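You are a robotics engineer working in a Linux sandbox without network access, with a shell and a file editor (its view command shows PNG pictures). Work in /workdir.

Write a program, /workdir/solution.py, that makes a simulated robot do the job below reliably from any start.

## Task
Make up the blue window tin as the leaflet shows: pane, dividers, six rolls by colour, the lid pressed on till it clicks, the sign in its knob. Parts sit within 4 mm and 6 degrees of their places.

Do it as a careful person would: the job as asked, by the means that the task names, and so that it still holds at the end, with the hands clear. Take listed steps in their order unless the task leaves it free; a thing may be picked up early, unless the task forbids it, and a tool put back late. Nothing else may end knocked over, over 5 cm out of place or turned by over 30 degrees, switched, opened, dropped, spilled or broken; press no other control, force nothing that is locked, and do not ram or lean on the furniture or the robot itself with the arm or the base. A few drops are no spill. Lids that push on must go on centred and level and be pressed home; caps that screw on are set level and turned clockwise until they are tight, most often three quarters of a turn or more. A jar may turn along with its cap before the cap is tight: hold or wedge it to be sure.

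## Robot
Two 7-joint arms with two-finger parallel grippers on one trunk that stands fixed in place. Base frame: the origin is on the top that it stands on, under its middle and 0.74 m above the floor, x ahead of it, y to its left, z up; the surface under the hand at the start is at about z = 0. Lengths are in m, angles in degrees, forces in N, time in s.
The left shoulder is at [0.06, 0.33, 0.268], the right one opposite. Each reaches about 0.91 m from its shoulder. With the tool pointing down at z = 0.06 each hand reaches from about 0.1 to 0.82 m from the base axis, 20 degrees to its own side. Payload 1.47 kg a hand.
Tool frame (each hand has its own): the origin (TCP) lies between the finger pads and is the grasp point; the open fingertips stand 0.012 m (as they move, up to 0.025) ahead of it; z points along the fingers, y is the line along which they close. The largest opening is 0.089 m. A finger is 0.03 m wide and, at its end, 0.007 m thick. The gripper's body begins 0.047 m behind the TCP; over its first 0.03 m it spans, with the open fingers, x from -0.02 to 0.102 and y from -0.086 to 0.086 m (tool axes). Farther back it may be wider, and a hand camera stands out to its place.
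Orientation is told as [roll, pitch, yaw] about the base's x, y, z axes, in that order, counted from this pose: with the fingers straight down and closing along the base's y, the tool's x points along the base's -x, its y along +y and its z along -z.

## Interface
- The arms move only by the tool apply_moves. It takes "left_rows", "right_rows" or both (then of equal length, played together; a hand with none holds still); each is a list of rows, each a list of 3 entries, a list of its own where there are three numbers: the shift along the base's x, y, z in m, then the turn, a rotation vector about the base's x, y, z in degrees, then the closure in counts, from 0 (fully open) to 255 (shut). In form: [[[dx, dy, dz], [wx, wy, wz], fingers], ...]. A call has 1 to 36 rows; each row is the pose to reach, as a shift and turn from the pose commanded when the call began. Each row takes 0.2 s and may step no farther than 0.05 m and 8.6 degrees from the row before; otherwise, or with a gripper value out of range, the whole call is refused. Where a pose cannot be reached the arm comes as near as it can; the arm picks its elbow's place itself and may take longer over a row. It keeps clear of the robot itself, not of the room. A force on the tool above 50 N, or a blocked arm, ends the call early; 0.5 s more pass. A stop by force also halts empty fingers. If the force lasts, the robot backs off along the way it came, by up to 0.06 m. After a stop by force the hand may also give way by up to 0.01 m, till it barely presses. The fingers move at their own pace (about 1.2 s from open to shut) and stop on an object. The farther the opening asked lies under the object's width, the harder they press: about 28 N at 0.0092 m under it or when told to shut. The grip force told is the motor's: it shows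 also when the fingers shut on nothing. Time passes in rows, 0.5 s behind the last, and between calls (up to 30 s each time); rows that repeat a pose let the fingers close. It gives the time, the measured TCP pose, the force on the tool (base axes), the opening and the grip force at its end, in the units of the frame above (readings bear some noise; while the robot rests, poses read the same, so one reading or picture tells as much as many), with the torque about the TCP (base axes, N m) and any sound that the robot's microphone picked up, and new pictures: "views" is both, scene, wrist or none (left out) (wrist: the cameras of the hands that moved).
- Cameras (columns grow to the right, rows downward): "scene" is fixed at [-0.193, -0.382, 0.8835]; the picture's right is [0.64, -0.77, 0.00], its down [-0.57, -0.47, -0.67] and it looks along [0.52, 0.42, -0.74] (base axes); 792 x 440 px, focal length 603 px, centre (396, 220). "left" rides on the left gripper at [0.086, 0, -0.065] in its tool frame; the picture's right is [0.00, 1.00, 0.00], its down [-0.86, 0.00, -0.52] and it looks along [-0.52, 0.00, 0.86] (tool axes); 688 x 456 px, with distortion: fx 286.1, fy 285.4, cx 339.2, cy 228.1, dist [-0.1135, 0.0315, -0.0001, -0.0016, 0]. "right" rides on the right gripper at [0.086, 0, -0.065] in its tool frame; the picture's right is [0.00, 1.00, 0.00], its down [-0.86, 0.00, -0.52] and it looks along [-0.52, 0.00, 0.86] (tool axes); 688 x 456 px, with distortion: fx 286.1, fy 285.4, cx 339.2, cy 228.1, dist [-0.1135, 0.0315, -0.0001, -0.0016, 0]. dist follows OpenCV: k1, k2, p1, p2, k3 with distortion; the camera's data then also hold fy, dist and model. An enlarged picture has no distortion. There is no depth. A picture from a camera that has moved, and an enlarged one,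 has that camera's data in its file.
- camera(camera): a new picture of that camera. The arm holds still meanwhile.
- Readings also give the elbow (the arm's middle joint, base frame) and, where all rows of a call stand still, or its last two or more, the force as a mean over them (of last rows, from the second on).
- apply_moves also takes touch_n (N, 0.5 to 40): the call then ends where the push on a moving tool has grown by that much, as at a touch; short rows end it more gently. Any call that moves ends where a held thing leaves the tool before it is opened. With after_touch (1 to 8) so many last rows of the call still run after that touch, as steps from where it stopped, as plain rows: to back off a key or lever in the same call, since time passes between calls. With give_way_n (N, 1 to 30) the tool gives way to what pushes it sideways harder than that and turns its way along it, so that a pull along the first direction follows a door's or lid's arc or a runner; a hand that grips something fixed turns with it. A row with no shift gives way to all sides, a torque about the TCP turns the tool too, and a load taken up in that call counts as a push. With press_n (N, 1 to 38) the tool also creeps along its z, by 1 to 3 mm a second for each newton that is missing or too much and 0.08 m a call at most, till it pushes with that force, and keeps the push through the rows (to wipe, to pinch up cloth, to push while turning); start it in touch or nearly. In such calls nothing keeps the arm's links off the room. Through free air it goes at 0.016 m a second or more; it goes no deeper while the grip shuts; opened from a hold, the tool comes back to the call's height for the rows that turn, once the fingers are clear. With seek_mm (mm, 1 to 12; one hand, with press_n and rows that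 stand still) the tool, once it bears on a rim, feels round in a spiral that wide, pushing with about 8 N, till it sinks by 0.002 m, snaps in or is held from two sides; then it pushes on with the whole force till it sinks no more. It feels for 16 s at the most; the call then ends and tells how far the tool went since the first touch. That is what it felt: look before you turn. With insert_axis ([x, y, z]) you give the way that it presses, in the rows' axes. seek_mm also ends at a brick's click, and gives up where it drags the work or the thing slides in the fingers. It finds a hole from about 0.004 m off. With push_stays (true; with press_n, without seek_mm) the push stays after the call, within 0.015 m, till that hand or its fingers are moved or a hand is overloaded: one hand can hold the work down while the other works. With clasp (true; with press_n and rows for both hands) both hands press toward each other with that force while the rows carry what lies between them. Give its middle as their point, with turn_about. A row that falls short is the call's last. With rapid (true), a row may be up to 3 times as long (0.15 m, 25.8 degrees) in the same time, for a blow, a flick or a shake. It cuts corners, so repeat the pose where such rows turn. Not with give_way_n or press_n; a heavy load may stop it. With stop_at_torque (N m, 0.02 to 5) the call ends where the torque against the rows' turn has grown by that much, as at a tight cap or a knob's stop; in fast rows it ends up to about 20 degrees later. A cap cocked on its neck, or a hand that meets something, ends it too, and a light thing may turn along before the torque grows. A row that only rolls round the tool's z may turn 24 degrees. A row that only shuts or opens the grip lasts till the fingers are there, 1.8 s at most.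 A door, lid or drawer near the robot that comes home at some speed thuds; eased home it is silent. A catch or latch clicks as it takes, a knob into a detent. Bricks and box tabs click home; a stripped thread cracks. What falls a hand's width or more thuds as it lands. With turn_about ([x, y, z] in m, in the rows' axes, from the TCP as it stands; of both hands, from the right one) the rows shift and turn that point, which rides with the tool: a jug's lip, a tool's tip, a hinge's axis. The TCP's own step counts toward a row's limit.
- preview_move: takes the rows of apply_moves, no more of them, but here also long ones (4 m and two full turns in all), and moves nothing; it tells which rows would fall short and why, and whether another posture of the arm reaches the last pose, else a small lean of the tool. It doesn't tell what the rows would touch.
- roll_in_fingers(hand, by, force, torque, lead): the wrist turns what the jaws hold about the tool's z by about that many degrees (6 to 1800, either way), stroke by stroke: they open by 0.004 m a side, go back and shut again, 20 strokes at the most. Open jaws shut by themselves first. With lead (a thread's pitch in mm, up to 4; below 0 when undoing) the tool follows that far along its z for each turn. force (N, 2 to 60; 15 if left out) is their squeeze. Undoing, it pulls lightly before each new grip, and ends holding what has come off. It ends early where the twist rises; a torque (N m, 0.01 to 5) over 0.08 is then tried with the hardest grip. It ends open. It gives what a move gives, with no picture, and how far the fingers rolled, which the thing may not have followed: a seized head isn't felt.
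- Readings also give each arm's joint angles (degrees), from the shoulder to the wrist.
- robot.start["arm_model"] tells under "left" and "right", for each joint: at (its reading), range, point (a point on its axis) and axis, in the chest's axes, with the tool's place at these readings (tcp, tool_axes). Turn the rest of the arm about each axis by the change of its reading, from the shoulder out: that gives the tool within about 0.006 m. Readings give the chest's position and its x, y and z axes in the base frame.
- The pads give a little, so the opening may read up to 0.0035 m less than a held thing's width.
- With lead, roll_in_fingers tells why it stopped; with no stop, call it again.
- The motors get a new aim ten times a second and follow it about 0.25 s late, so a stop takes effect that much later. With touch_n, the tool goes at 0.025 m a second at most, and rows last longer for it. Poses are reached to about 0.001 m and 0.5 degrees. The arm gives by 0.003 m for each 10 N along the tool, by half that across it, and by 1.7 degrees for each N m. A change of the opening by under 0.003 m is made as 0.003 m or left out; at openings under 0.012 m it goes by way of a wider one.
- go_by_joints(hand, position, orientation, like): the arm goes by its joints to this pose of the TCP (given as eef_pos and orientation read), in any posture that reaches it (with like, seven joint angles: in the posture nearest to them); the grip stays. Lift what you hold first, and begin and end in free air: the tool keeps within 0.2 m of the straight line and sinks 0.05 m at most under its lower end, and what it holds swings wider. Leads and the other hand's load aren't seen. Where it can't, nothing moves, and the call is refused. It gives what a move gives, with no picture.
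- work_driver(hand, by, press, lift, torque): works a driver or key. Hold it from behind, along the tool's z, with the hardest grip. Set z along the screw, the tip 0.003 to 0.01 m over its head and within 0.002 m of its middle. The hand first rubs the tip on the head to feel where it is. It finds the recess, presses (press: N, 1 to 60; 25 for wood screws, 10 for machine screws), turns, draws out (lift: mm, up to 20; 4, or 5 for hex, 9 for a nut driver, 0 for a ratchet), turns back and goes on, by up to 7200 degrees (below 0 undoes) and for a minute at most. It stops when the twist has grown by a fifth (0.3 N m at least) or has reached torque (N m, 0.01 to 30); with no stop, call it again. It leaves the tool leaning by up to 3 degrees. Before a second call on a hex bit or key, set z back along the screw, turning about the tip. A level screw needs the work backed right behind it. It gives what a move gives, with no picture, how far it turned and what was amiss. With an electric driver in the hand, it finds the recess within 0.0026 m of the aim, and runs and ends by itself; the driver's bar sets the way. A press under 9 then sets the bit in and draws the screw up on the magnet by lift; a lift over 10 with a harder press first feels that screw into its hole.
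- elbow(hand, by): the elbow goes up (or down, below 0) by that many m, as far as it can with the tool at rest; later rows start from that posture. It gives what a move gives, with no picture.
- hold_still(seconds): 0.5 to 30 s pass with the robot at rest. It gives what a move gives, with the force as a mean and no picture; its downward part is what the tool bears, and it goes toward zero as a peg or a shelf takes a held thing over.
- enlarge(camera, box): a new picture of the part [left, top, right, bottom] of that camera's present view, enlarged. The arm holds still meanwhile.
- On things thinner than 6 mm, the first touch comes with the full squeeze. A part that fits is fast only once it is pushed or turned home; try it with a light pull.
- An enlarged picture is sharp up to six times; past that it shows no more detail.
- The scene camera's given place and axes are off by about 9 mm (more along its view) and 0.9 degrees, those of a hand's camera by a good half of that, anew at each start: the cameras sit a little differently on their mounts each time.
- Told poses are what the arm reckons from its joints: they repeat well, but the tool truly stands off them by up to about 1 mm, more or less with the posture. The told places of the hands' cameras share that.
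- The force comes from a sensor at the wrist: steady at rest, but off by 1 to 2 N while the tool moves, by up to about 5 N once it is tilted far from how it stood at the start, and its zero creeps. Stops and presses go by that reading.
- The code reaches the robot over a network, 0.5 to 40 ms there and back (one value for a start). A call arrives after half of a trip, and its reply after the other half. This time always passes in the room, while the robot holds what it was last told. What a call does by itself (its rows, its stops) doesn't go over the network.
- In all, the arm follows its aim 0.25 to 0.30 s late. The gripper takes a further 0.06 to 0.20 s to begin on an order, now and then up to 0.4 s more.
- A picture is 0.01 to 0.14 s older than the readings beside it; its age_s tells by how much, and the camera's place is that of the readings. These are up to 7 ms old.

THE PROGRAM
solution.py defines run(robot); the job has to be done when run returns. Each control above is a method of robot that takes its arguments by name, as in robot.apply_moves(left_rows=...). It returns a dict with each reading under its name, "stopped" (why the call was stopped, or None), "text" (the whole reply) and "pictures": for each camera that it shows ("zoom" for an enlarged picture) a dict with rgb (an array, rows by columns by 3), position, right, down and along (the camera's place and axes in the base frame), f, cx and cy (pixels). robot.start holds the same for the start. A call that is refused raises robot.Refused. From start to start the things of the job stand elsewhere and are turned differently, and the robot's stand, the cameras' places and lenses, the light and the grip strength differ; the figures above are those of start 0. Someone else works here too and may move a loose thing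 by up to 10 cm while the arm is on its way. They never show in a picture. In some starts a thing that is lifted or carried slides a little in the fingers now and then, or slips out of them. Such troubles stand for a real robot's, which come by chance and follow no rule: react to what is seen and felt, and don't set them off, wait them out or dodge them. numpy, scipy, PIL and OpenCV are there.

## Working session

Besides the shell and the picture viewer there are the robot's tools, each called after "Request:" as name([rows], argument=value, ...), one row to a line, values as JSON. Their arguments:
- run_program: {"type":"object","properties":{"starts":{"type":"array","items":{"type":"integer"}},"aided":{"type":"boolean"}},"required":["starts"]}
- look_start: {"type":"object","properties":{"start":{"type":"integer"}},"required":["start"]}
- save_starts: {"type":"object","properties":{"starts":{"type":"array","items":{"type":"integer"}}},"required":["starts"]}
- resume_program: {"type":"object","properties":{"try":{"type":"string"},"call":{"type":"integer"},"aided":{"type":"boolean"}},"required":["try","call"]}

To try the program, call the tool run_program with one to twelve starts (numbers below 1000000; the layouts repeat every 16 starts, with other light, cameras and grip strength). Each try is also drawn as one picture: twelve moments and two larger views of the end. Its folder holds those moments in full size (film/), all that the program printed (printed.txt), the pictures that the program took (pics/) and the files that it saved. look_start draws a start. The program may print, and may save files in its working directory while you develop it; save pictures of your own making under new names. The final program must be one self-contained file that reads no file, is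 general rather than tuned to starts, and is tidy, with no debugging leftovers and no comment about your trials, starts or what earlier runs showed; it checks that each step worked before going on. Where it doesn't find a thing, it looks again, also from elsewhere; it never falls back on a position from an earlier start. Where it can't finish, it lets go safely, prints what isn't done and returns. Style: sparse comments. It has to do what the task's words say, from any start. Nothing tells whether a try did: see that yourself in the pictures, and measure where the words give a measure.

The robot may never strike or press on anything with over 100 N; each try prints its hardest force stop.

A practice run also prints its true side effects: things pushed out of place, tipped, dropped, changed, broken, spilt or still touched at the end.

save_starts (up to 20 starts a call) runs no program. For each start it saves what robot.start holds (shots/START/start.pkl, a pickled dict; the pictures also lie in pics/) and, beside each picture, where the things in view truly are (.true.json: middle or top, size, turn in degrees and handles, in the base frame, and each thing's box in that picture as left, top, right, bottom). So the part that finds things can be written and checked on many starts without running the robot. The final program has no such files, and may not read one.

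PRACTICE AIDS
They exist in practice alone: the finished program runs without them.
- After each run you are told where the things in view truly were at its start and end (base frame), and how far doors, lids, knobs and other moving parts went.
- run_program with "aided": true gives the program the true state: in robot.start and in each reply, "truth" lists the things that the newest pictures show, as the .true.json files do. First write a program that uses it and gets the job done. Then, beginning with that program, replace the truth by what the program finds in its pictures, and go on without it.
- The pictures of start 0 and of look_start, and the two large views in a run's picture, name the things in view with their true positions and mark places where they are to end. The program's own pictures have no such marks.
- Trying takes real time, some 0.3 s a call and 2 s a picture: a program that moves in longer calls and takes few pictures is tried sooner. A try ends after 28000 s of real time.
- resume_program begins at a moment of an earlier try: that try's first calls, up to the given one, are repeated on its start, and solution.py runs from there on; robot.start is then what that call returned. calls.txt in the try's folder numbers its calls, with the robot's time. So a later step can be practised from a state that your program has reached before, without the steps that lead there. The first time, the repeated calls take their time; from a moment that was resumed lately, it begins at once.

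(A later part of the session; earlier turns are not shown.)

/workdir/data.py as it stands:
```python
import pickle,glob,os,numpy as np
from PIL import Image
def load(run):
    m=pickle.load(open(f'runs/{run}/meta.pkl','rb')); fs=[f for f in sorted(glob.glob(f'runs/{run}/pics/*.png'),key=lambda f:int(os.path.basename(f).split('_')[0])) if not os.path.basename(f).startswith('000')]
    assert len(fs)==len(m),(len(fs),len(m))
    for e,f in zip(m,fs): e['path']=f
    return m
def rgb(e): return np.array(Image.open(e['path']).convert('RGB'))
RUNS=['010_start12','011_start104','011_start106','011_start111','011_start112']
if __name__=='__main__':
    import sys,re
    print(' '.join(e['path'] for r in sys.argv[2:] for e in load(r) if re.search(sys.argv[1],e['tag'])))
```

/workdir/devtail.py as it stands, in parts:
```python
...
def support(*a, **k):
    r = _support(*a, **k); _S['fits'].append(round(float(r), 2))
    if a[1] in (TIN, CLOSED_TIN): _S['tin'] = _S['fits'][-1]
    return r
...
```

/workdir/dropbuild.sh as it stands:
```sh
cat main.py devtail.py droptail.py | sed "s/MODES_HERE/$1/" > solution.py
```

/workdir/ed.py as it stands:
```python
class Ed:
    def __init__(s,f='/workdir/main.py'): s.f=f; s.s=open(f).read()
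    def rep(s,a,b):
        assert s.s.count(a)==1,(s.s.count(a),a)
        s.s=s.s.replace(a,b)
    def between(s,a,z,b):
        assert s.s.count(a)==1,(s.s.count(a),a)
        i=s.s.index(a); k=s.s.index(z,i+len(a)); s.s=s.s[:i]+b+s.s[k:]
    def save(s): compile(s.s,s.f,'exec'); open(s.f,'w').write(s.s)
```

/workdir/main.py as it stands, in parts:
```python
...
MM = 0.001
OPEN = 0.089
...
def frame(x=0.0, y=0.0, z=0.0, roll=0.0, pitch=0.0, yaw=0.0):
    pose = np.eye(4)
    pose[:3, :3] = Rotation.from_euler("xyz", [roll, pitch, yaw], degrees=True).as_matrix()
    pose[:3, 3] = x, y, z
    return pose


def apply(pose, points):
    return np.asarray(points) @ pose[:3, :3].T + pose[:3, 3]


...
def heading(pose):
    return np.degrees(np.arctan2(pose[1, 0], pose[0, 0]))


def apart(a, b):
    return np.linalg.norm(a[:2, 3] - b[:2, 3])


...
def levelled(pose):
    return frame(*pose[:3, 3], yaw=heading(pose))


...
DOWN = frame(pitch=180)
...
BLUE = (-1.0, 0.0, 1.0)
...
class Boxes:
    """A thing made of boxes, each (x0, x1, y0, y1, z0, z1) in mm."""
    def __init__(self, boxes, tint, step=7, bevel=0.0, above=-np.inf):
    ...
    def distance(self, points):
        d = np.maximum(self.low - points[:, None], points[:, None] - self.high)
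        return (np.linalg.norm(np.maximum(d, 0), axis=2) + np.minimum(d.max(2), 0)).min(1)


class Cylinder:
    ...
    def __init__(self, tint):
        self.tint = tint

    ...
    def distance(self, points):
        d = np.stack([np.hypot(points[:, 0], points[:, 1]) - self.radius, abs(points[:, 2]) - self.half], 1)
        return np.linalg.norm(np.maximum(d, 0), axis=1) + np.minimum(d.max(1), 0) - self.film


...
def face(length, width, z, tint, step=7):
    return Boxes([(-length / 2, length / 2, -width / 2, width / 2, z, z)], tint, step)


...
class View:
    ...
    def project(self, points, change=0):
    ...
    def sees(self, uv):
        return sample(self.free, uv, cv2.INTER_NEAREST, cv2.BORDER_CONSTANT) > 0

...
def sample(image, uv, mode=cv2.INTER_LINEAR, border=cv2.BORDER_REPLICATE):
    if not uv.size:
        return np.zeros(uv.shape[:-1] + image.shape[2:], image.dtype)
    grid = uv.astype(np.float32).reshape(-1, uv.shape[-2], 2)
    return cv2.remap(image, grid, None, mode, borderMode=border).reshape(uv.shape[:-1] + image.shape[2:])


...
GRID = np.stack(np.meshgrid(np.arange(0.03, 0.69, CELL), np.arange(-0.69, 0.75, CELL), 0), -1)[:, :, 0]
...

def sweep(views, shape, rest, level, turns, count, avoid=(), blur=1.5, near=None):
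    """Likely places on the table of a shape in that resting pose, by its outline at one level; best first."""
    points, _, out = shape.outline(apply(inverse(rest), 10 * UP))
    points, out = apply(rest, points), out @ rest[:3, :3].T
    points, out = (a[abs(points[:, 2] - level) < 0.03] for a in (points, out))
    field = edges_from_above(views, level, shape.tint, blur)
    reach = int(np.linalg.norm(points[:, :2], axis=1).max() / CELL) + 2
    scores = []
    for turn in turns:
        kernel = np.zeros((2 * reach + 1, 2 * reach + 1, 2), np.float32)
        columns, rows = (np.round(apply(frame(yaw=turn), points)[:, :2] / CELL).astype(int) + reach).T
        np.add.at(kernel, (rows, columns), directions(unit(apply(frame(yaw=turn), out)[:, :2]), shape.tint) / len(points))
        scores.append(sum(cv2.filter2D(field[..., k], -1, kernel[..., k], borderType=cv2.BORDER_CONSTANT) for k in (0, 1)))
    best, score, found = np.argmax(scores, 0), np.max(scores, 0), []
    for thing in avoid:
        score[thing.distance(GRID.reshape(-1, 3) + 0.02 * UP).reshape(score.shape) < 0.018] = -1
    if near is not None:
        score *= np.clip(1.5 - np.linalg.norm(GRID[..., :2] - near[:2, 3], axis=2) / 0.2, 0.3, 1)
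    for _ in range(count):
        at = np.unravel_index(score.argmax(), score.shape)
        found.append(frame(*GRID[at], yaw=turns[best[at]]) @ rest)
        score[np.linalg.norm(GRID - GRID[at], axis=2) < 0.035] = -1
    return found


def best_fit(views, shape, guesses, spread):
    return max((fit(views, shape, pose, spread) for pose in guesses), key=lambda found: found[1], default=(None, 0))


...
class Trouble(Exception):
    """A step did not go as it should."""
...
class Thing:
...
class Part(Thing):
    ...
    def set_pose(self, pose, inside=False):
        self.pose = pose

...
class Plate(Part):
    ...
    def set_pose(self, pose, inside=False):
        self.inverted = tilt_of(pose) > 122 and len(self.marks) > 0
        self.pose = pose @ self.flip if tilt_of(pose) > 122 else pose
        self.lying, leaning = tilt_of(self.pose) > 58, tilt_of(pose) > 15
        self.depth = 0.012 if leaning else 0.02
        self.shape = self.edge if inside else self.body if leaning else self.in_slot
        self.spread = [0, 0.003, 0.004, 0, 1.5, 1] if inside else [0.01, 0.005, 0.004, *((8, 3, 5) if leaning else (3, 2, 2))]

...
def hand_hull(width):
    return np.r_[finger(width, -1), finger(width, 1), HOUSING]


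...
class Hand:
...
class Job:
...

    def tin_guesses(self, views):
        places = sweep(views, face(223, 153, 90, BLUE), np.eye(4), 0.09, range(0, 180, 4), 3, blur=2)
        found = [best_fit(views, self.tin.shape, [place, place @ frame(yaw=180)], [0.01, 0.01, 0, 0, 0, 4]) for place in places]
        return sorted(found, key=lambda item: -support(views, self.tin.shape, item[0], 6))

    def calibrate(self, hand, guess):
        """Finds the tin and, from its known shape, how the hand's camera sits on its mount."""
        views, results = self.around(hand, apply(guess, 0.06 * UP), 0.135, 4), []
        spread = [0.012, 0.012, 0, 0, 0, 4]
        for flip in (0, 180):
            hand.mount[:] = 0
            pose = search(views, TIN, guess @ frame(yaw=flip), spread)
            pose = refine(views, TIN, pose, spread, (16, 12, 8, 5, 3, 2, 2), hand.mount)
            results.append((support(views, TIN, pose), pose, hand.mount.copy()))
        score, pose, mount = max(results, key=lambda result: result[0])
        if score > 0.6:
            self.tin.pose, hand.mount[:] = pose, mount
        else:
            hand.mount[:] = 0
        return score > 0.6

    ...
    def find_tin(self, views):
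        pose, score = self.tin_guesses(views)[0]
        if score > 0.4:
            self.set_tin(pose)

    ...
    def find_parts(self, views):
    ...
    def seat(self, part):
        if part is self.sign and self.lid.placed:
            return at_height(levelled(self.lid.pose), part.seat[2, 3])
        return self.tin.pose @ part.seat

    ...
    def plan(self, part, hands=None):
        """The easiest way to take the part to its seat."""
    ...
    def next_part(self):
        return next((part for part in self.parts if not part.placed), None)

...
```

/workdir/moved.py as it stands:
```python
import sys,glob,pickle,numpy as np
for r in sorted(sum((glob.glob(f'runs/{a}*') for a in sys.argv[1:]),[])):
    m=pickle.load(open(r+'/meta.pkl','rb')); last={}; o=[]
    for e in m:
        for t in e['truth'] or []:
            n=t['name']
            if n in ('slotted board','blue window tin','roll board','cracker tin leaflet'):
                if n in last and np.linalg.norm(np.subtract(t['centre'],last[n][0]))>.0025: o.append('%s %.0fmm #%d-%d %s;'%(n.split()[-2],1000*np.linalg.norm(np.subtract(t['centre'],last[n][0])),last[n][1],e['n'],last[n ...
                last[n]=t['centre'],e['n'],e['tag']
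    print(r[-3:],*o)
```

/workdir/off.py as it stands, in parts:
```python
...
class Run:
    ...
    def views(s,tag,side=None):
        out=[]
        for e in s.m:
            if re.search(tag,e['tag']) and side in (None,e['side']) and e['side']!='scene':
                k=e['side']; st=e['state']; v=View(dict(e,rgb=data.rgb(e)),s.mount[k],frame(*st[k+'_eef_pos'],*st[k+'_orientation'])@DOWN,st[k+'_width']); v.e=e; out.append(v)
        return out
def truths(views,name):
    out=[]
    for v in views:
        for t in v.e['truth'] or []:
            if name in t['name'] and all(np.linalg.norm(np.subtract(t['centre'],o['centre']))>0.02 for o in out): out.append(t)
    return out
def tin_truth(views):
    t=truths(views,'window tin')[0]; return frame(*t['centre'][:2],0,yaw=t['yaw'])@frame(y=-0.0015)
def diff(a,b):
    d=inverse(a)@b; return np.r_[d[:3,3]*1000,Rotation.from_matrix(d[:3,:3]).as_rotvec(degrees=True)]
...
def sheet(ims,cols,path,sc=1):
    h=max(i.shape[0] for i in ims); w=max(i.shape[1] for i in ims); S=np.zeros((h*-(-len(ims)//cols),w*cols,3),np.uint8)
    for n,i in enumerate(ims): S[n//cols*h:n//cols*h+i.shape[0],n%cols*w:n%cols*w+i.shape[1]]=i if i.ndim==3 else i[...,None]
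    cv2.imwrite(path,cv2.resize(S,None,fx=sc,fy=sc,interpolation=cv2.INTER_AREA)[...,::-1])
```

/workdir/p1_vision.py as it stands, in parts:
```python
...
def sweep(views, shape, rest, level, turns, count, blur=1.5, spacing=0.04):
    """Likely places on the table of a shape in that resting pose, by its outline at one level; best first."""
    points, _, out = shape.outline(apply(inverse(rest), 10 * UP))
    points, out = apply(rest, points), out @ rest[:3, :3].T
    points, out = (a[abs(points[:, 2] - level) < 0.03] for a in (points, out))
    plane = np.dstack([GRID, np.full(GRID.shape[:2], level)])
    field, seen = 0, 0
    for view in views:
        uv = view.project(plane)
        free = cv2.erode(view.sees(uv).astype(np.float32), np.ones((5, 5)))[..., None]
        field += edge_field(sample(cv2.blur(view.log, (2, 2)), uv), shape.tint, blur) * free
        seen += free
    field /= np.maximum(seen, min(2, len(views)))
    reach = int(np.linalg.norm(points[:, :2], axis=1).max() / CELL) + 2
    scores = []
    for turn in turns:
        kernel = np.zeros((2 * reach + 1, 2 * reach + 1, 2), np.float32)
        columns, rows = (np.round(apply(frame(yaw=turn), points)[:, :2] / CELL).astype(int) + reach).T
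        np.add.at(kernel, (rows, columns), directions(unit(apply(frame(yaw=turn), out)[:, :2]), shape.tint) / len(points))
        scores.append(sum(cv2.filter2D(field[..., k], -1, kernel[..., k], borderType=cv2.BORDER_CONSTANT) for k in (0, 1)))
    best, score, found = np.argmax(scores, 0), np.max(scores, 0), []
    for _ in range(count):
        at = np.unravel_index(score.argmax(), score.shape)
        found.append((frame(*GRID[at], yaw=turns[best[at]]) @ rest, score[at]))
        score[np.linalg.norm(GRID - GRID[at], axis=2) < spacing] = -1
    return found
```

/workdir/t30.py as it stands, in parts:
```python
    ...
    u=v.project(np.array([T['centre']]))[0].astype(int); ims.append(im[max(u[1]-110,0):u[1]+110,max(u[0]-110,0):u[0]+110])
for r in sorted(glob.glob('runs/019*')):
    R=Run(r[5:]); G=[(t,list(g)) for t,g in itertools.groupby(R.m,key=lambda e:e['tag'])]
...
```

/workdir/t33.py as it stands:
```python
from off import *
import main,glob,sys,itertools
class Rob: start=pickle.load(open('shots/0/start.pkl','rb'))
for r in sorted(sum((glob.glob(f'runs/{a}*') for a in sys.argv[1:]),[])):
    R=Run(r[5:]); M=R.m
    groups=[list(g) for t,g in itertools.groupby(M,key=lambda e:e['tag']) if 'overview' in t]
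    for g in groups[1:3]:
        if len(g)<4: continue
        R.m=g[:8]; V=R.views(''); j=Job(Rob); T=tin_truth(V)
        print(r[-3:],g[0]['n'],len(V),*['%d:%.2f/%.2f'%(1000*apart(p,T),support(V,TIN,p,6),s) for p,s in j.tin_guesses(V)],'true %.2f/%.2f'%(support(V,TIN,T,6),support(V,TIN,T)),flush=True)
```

View /workdir/v/a.png

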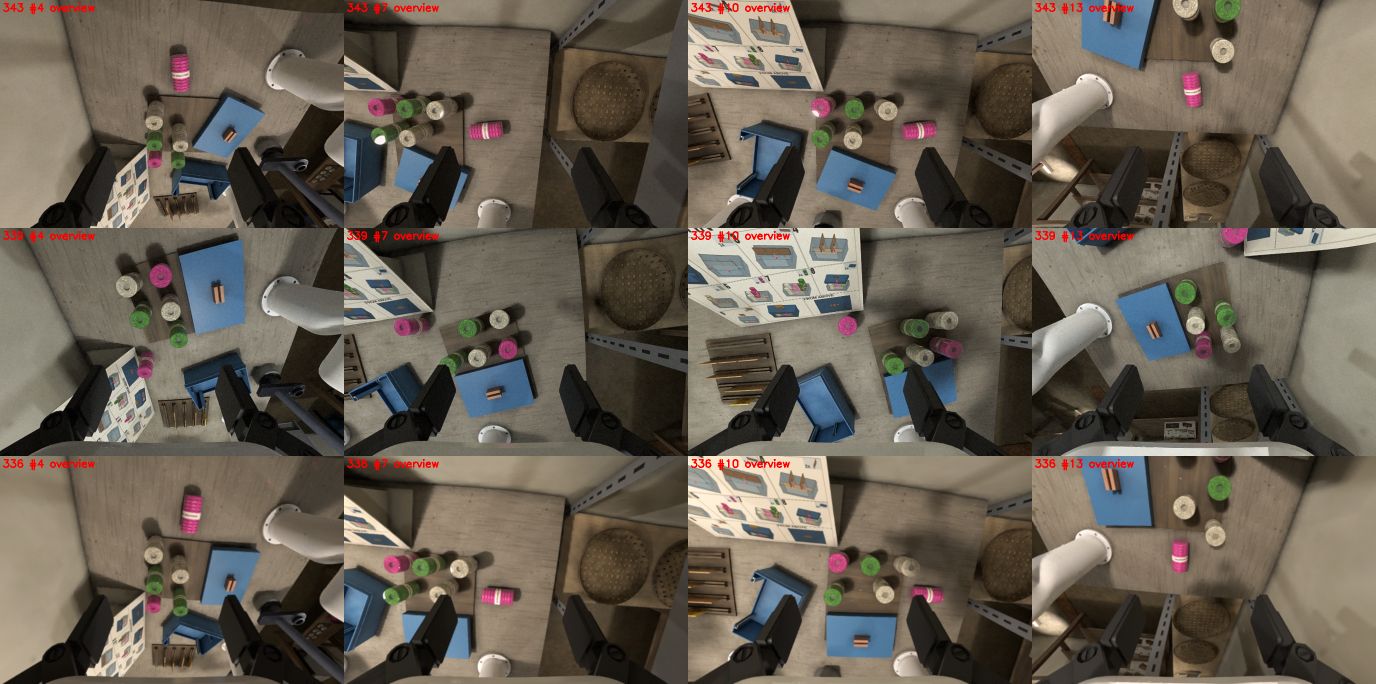

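```bash
cd /workdir && cat > t34.py <<'E'
from off import *
import glob,sys
G=np.stack(np.meshgrid(np.arange(0.1,0.85,.004),np.arange(-0.35,-0.95,-.004),0),-1)[:,:,0]
ims=[];seen=set()
for r in sorted(glob.glob('runs/02[24]*')+glob.glob('runs/019*')+glob.glob('runs/021*')):
    k=int(r[-3:])%16
    if k in seen: continue
    seen.add(k); R=Run(r[5:]); R.m=R.m[:8]; V=R.views(''); v=V[1]
    im=sample(v.picture['rgb'],v.project(G),border=cv2.BORDER_CONSTANT).copy(); im=(255*(im/255)**.7).astype(np.uint8)
    L=truths(V,'leaflet')[0]; F=frame(*L['centre'][:2],0,yaw=L['yaw'])
    px=lambda p:(int((p[0]-.1)/.004),int((-.35-p[1])/.004))
    cv2.line(im,px(apply(F,[.65,.1,0])),px(apply(F,[.65,-.5,0])),(255,0,0),1)
    for y in (-.5,-.6,-.7,-.8): cv2.line(im,px((.1,y)),px((.15,y)),(0,255,0),1)
    cv2.line(im,px((.68,-.35)),px((.68,-.45)),(0,0,255),1)
    cv2.putText(im,str(k),(3,14),0,.5,(255,255,0),1); ims.append(im)
sheet(ims,6,'v/a.png',1.2)
E
python3 t34.py
```

```text
(no output)
```

View /workdir/v/a.png

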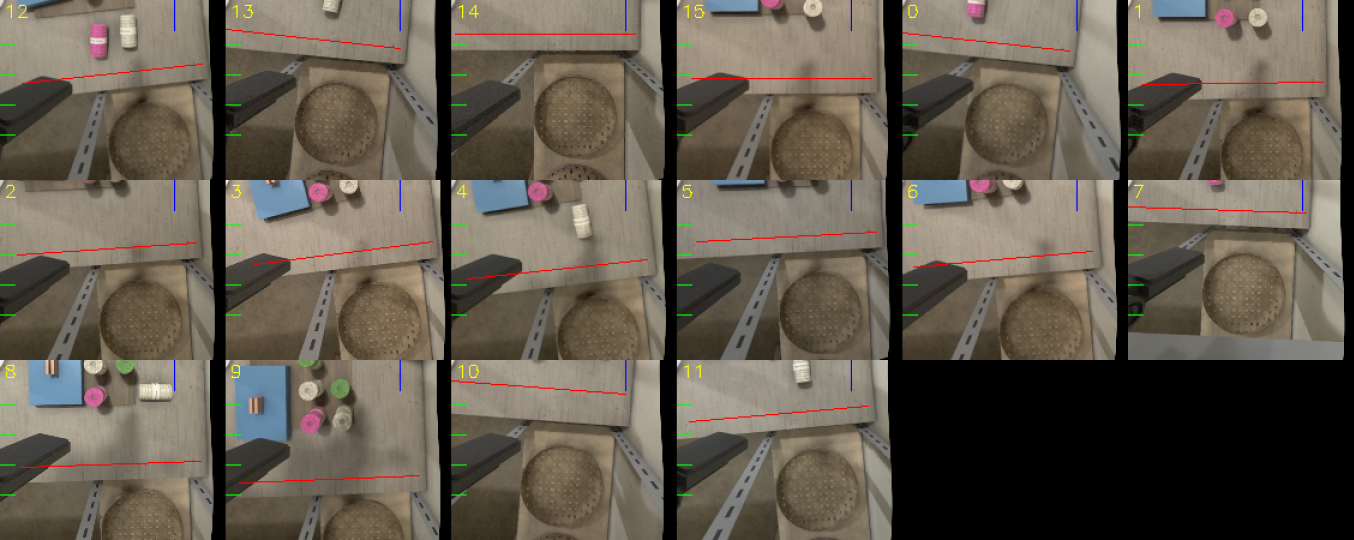

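```bash
cd /workdir && python3 - <<'E'
from ed import Ed
e=Ed()
e.rep("def sweep(views, shape, rest, level, turns, count, avoid=(), blur=1.5, near=None):","def sweep(views, shape, rest, level, turns, count, avoid=(), blur=1.5, near=None, spacing=0.035):")
e.rep("score[np.linalg.norm(GRID - GRID[at], axis=2) < 0.035] = -1","score[np.linalg.norm(GRID - GRID[at], axis=2) < spacing] = -1")
e.between("    def tin_guesses(self, views):","    def calibrate",
'''    def tin_guesses(self, views, *known):
        places = [*known, *sweep(views, face(223, 153, 90, BLUE), np.eye(4), 0.09, range(0, 180, 4), 8, blur=2, spacing=0.05)]
        found = [best_fit(views, self.tin.shape, [place, place @ frame(yaw=180)], [0.01, 0.01, 0, 0, 0, 4]) for place in places]
        return sorted(found, key=lambda item: -support(views, self.tin.shape, item[0], 6))

''')
e.save()
E
sed -i 's/for p,s in j.tin_guesses(V)\]/for p,s in j.tin_guesses(V)[:4]]/' t33.py; python3 t33.py 024_start339 024_start335 024_start344 022 020
```

```text
215 346 8 0:0.93/0.79 289:0.61/0.33 86:0.50/0.34 49:0.48/0.35 true 0.93/0.77
217 311 8 1:0.98/0.69 335:0.61/0.24 299:0.49/0.33 50:0.46/0.26 true 0.97/0.60
217 713 8 2:0.81/0.57 50:0.65/0.48 50:0.44/0.26 44:0.36/0.17 true 0.82/0.53
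218 434 8 2:0.94/0.76 87:0.50/0.32 50:0.48/0.33 34:0.43/0.27 true 0.94/0.63
218 841 8 2:0.73/0.55 32:0.47/0.24 97:0.36/0.22 183:0.36/0.19 true 0.72/0.44
326 332 8 3:0.95/0.70 323:0.59/0.27 48:0.43/0.24 44:0.42/0.25 true 0.95/0.53
330 174 8 1:0.98/0.83 336:0.63/0.40 78:0.48/0.31 35:0.47/0.30 true 0.98/0.79
331 695 8 1:0.94/0.88 50:0.48/0.37 51:0.37/0.30 155:0.37/0.18 true 0.94/0.75
335 219 8 1:0.97/0.87 337:0.68/0.34 47:0.44/0.38 48:0.43/0.32 true 0.97/0.87
335 291 8 1:0.98/0.88 338:0.58/0.33 89:0.46/0.31 48:0.46/0.33 true 0.98/0.81
339 552 8 0:0.95/0.90 350:0.63/0.40 40:0.49/0.32 49:0.47/0.40 true 0.95/0.89
339 591 4 1:0.88/0.83 346:0.64/0.29 382:0.48/0.28 316:0.41/0.27 true 0.83/0.67
344 274 8 0:0.97/0.74 268:0.47/0.25 51:0.44/0.37 51:0.41/0.35 true 0.97/0.72
344 642 8 2:0.89/0.64 52:0.56/0.36 142:0.54/0.29 258:0.50/0.38 true 0.89/0.55
```

```bash
cd /workdir && cat > t35.py <<'E'
from off import *
import main,glob,sys,itertools
for r in sorted(sum((glob.glob(f'runs/{a}*') for a in sys.argv[1:]),[])):
    R=Run(r[5:]); M=R.m; mount=R.mount; o=[]
    groups=[list(g) for t,g in itertools.groupby(M,key=lambda e:e['tag']) if 'overview' in t]
    for n,g in enumerate(groups[:3]):
        if len(g)<4: continue
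        R.mount=mount if n else {k:np.zeros(6) for k in mount}
        R.m=g[:8]; V=R.views(''); T=tin_truth(V)
        P=sweep(V, face(223, 153, 90, BLUE), np.eye(4), 0.09, range(0, 180, 4), 16, blur=2, spacing=0.05)
        o.append(next((k for k,p in enumerate(P) if apart(p,T)<0.015 and abs((heading(p)-heading(T)+90)%180-90)<6),'X'))
    print(r[-3:],*o,end=' | ',flush=True)
E
(python3 t35.py 017 019 020 021 > o0.txt &  python3 t35.py 022 024 > o1.txt; wait; cat o0.txt o1.txt)
```

```text
214 0 | 215 0 0 0 | 216 0 | 217 0 3 | 219 0 | 221 0 | 300 0 0 | 301 0 0 | 302 0 0 | 303 0 0 | 304 0 0 | 305 0 0 | 306 0 0 | 307 0 0 | 214 0 | 215 0 0 | 217 0 1 0 | 218 0 0 0 | 320 0 0 0 | 321 0 0 0 | 322 0 0 X | 323 0 0 0 | 324 0 2 0 | 325 0 0 0 | 326 1 | 326 1 3 | 327 0 | 328 0 | 329 0 | 330 0 0 | 331 0 4 | 332 0 | 333 0 | 334 0 | 335 0 0 0 | 336 0 | 337 1 1 | 338 0 | 339 0 2 X | 343 0 0 | 344 0 1 3 | 
```

```bash
cd /workdir && python3 moved.py 017 020 022 024 | cut -c1-300; python3 - <<'E'
from ed import Ed
e=Ed()
e.rep("""        places = [*known, *sweep(views, face(223, 153, 90, BLUE), np.eye(4), 0.09, range(0, 180, 4), 8, blur=2, spacing=0.05)]
""","""        rim = (230, 160, 110) if self.lid.clicked else (223, 153, 90)
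        places = [*known, *sweep(views, face(*rim, BLUE), np.eye(4), rim[2] * MM, range(0, 180, 4), 8, blur=2, spacing=0.05)]
""")
e.rep("for guess, _ in self.tin_guesses(views):","for guess, _ in self.tin_guesses(views)[:2]:")
e.rep("""        pose, score = self.tin_guesses(views)[0]
        if score > 0.4:
""","""        pose, score = self.tin_guesses(views, self.tin.pose)[0]
        if score > 0.45 and apart(pose, self.tin.pose) < 0.15:
""")
e.rep("""    def __init__(self, robot, side):
        self.robot, self.side, self.sign = robot, side, 1 if side == "right" else -1
""","""    def __init__(self, robot, side, walls):
        self.robot, self.side, self.sign, self.walls = robot, side, 1 if side == "right" else -1, walls
""")
e.rep('''        """Joint angles for the pose with the elbow up, or None if it is out of reach."""
''','''        """Joint angles for the pose with the elbow up, or None if it is out of reach or beyond the table."""
        if self.walls.pose is not None and self.walls.distance(apply(pose, hand_hull(OPEN))).min() < 0:
            return None
''')
e.rep("""        self.hands = Hand(robot, "right"), Hand(robot, "left")
""","""        # The wall behind the leaflet and the shelf to its right.
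        self.walls = Thing("walls", Boxes([(-900, 900, 165, 900, -100, 900), (680, 1500, -900, 900, -100, 900)], None, step=500))
        self.hands = Hand(robot, "right", self.walls), Hand(robot, "left", self.walls)
""")
e.rep("(self.tin, self.leaflet, *self.parts)","(self.tin, self.leaflet, self.walls, *self.parts)")
e.rep("""            self.leaflet.pose = pose
""","""            self.leaflet.pose, self.walls.pose = pose, levelled(pose)
""")
e.rep("(0.46, -0.4, 180, 22)","(0.46, -0.36, 180, 22)")
e.rep("(0.42, -0.34, 90, 0)","(0.42, -0.32, 90, 0)")
e.rep("(0.46, -0.12, 180, 22)","(0.46, -0.1, 180, 22)")
e.save()
E
cat > t36.py <<'E'
from off import *
import main,glob,sys,itertools
class Rob: start=pickle.load(open('shots/0/start.pkl','rb'))
for r in sorted(sum((glob.glob(f'runs/{a}*') for a in sys.argv[1:]),[])):
    R=Run(r[5:]); M=R.m; R.m=M[:8]; V=R.views(''); j=Job(Rob)
    shape=j.leaflet.shape
    guesses = sweep(V, shape, frame(z=0.005, roll=60), 0, range(-130, -49, 2), 10)
    pose, score = best_fit(V, shape, guesses, [0.03, 0.004, 0.004, 0, 1.5, 1])
    L=truths(V,'leaflet')[0]; F=frame(*L['centre'][:2],0,yaw=L['yaw']); j.walls.pose=levelled(pose)
    gap=min((j.walls.distance(apply(frame(*e['state'][e['side']+'_eef_pos'],*e['state'][e['side']+'_orientation'])@DOWN,hand_hull(OPEN))).min(),e['n']) for e in M)
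    print(r[-3:],'%.2f'%score,diff(F,levelled(pose))[[0,1,5]].round(),'gap %.0f #%d'%(gap[0]*1000,gap[1]),end=' | ',flush=True)
E
(python3 t36.py 019 020 > o0.txt &  python3 t36.py 022 024 > o1.txt; wait; cat o0.txt o1.txt)
```

```text
214
215 window 3mm #571-585 set_in:lid;
216
217
219
221
214
215 window 3mm #670-684 set_in:lid;
217
218 window 3mm #782-796 set_in:lid;
326
327
328
329
330
331
332
333
334
335
336 window 4mm #569-583 set_in:lid;
337
338
339
343
344 window 4mm #691-699 pick:green_roll;
300 0.70 [ -0. -94.   0.] gap 29 #198 | 301 0.99 [  2. -97.   0.] gap 5 #206 | 302 0.94 [  0. -96.   0.] gap -12 #349 | 303 0.84 [ -0. -97.   0.] gap 63 #187 | 304 0.94 [ -0. -95.   0.] gap 10 #166 | 305 0.91 [ -0. -97.   0.] gap 43 #66 | 306 0.91 [ -1. -97.  -0.] gap 44 #125 | 307 0.83 [  2. -96.  -0.] gap 38 #70 | 214 0.91 [  1. -96.  -0.] gap 27 #476 | 215 0.98 [ -2. -97.  -1.] gap -29 #349 | 217 0.78 [  1. -96.   0.] gap 42 #485 | 218 0.88 [ -1. -94.   0.] gap -35 #1180 | 326 0.66 [  1. -93.   1.] gap 33 #557 | 327 0.99 [ -0. -97.  -1.] gap -9 #7 | 328 0.99 [  1. -95.   0.] gap 64 #482 | 329 0.99 [ -1. -96.   0.] gap 42 #360 | 330 0.99 [  2. -96.   0.] gap -31 #177 | 331 0.93 [  0. -97.  -0.] gap 26 #533 | 332 0.71 [  1. -97.  -0.] gap 4 #312 | 333 0.87 [ -0. -98.   0.] gap 22 #290 | 334 0.89 [  0. -98.  -0.] gap 6 #7 | 335 0.83 [  1. -95.   0.] gap 57 #404 | 336 0.99 [ -1. -96.   0.] gap 10 #386 | 337 0.87 [ -0. -99.   0.] gap 43 #77 | 338 0.98 [ -1. -98.  -0.] gap 36 #385 | 339 0.91 [ -0. -96.  -0.] gap 35 #85 | 343 0.78 [ -3. -96.  -0.] gap -29 #196 | 344 0.91 [ -1. -96.   0.] gap 64 #540 | 
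```

```bash
cd /workdir && python3 - <<'E'
from ed import Ed
e=Ed()
e.rep("(-900, 900, 165, 900, -100, 900), (680, 1500, -900, 900, -100, 900)","(-900, 900, 180, 900, -100, 900), (695, 1500, -900, 900, -100, 900)")
e.rep("""        self.mount, self.closure, self.failed = np.zeros(6), 0, []""","""        self.mount, self.closure, self.failed, self.knocks = np.zeros(6), 0, [], 0""")
e.rep("""            if stopped:
                raise Trouble(stopped)
""","""            if stopped:
                self.knocks += 1
                self.failed.append(goal)
                raise Trouble(stopped)
""")
e.rep("""        while (part := self.next_part()) and part.tries < 8:""","""        while (part := self.next_part()) and part.tries < 8 and sum(hand.knocks for hand in self.hands) < 2:""")
e.save()
E
cat > t37.py <<'E'
from off import *
import main,glob,sys,itertools
class Rob: start=pickle.load(open('shots/0/start.pkl','rb'))
for r in sorted(sum((glob.glob(f'runs/{a}*') for a in sys.argv[1:]),[])):
    R=Run(r[5:]); R.m=R.m[:8]; V=R.views(''); j=Job(Rob); t=time.time(); j.tin.pose=tin_truth(V); j.find_tin(V); j.find_parts(V); o=[]
    for p in j.parts:
        if p.pose is None: o.append('NONE'); continue
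        g=j.plan(p); o.append('%s%.0f'%(g.hand.side[0],g.cost)); p.set_pose(j.seat(p),True); p.placed=True
    print(r[-3:],*o,'%.0fs'%(time.time()-t),flush=True)
E
(python3 t37.py 022 > o0.txt &  python3 t37.py 024 > o1.txt; wait; cat o0.txt o1.txt)
```

```text
326 l1 l1 l10 l10 r2 r1 r1 r1 r1 r1 r5 l6 27s
327 l1 l1 l10 l10 r2 r2 r2 r1 r2 r17 r2 l1 34s
328 l2 l2 l11 l11 r1 r4 r1 r1 r2 r1 r1 l1 34s
329 l2 l2 l11 l11 r2 r1 r1 r1 r1 r1 r1 l1 26s
330 l1 l1 l10 l10 r2 r29 r2 r2 l23 r1 r1 l1 34s
331 l1 l1 l10 l14 r1 r1 r2 r1 r2 r3 r1 l9 29s
332 l1 l1 l11 l10 r1 r1 r1 r1 r1 r2 r2 l9 38s
333 l2 l1 l10 l10 r3 r1 r3 r2 r3 r3 r2 l1 29s
334 l1 l1 l10 l10 r2 r2 r2 r2 r2 r5 r1 l1 28s
335 l1 l1 l10 l10 r2 r2 r1 r1 r1 r2 r1 l1 36s
336 l1 l1 l10 l10 r2 r2 r2 r1 r2 r2 r2 l1 35s
337 l2 l1 l10 l10 r1 r1 r1 r1 r2 r2 r1 l1 27s
338 l1 l1 l10 l11 r4 r1 r2 r1 r2 r2 r3 l5 28s
339 l1 l1 l10 l10 r1 r2 r1 r1 r1 r1 r1 l2 26s
343 l1 l1 l10 NONE r2 r2 r2 r1 r2 r17 r2 l1 31s
344 l2 l2 l11 l11 r1 r4 r1 r1 r1 r1 r1 l1 37s
```

```bash
cd /workdir && cat > t38.py <<'E'
from off import *
import glob,sys
G=np.stack(np.meshgrid(np.arange(-.21,.21,.0015),np.arange(.3,0,-.0015),0),-1)[:,:,0]
ims={}
for r in sorted(glob.glob('runs/02[24]*')+glob.glob('runs/019*')+glob.glob('runs/021*')):
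    k=int(r[-3:])%16
    if k in ims: continue
    R=Run(r[5:]); R.m=R.m[:8]; V=R.views('')
    L=truths(V,'leaflet')[0]; F=frame(*L['centre'][:2],0.005,yaw=L['yaw'])@frame(y=-.096,roll=60)
    v=max(V,key=lambda v:v.sees(v.project(apply(F,G))).mean())
    im=sample(v.picture['rgb'],v.project(apply(F,G)),border=cv2.BORDER_CONSTANT).copy()
    cv2.putText(im,str(k),(240,14),0,.5,(255,0,0),1); ims[k]=im
sheet([ims[k] for k in sorted(ims)],4,'v/a.png',1.2)
E
python3 t38.py
```

```text
(no output)
```

View /workdir/v/a.png

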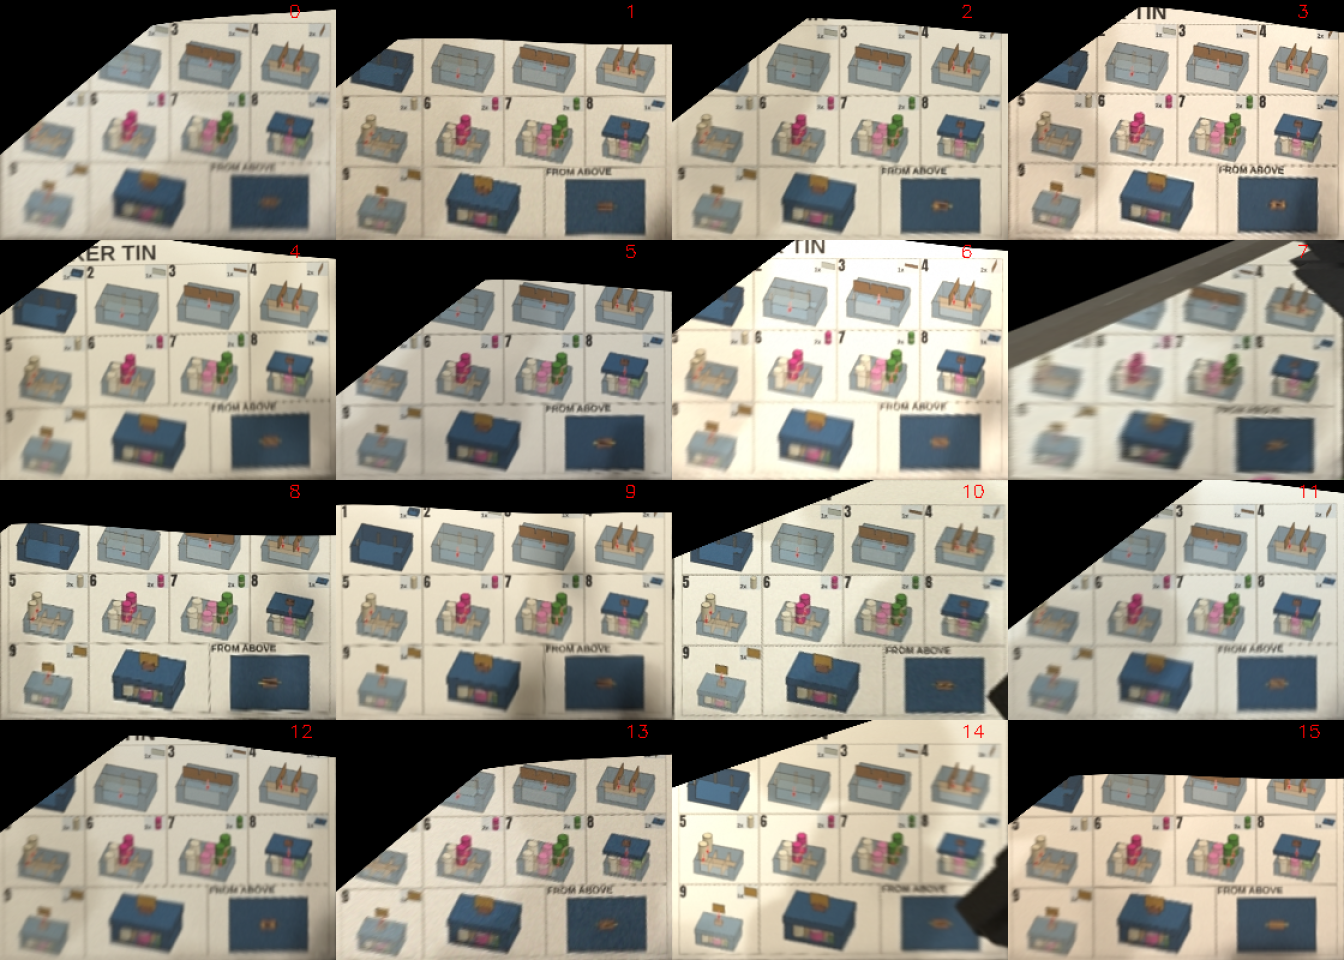

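```bash
cd /workdir && cp main.py main_v6.py && sh dropbuild.sh "['rolls']" && python3 -c "import solution" && git status 2>/dev/null | head -1
```

```text
(no output)
```

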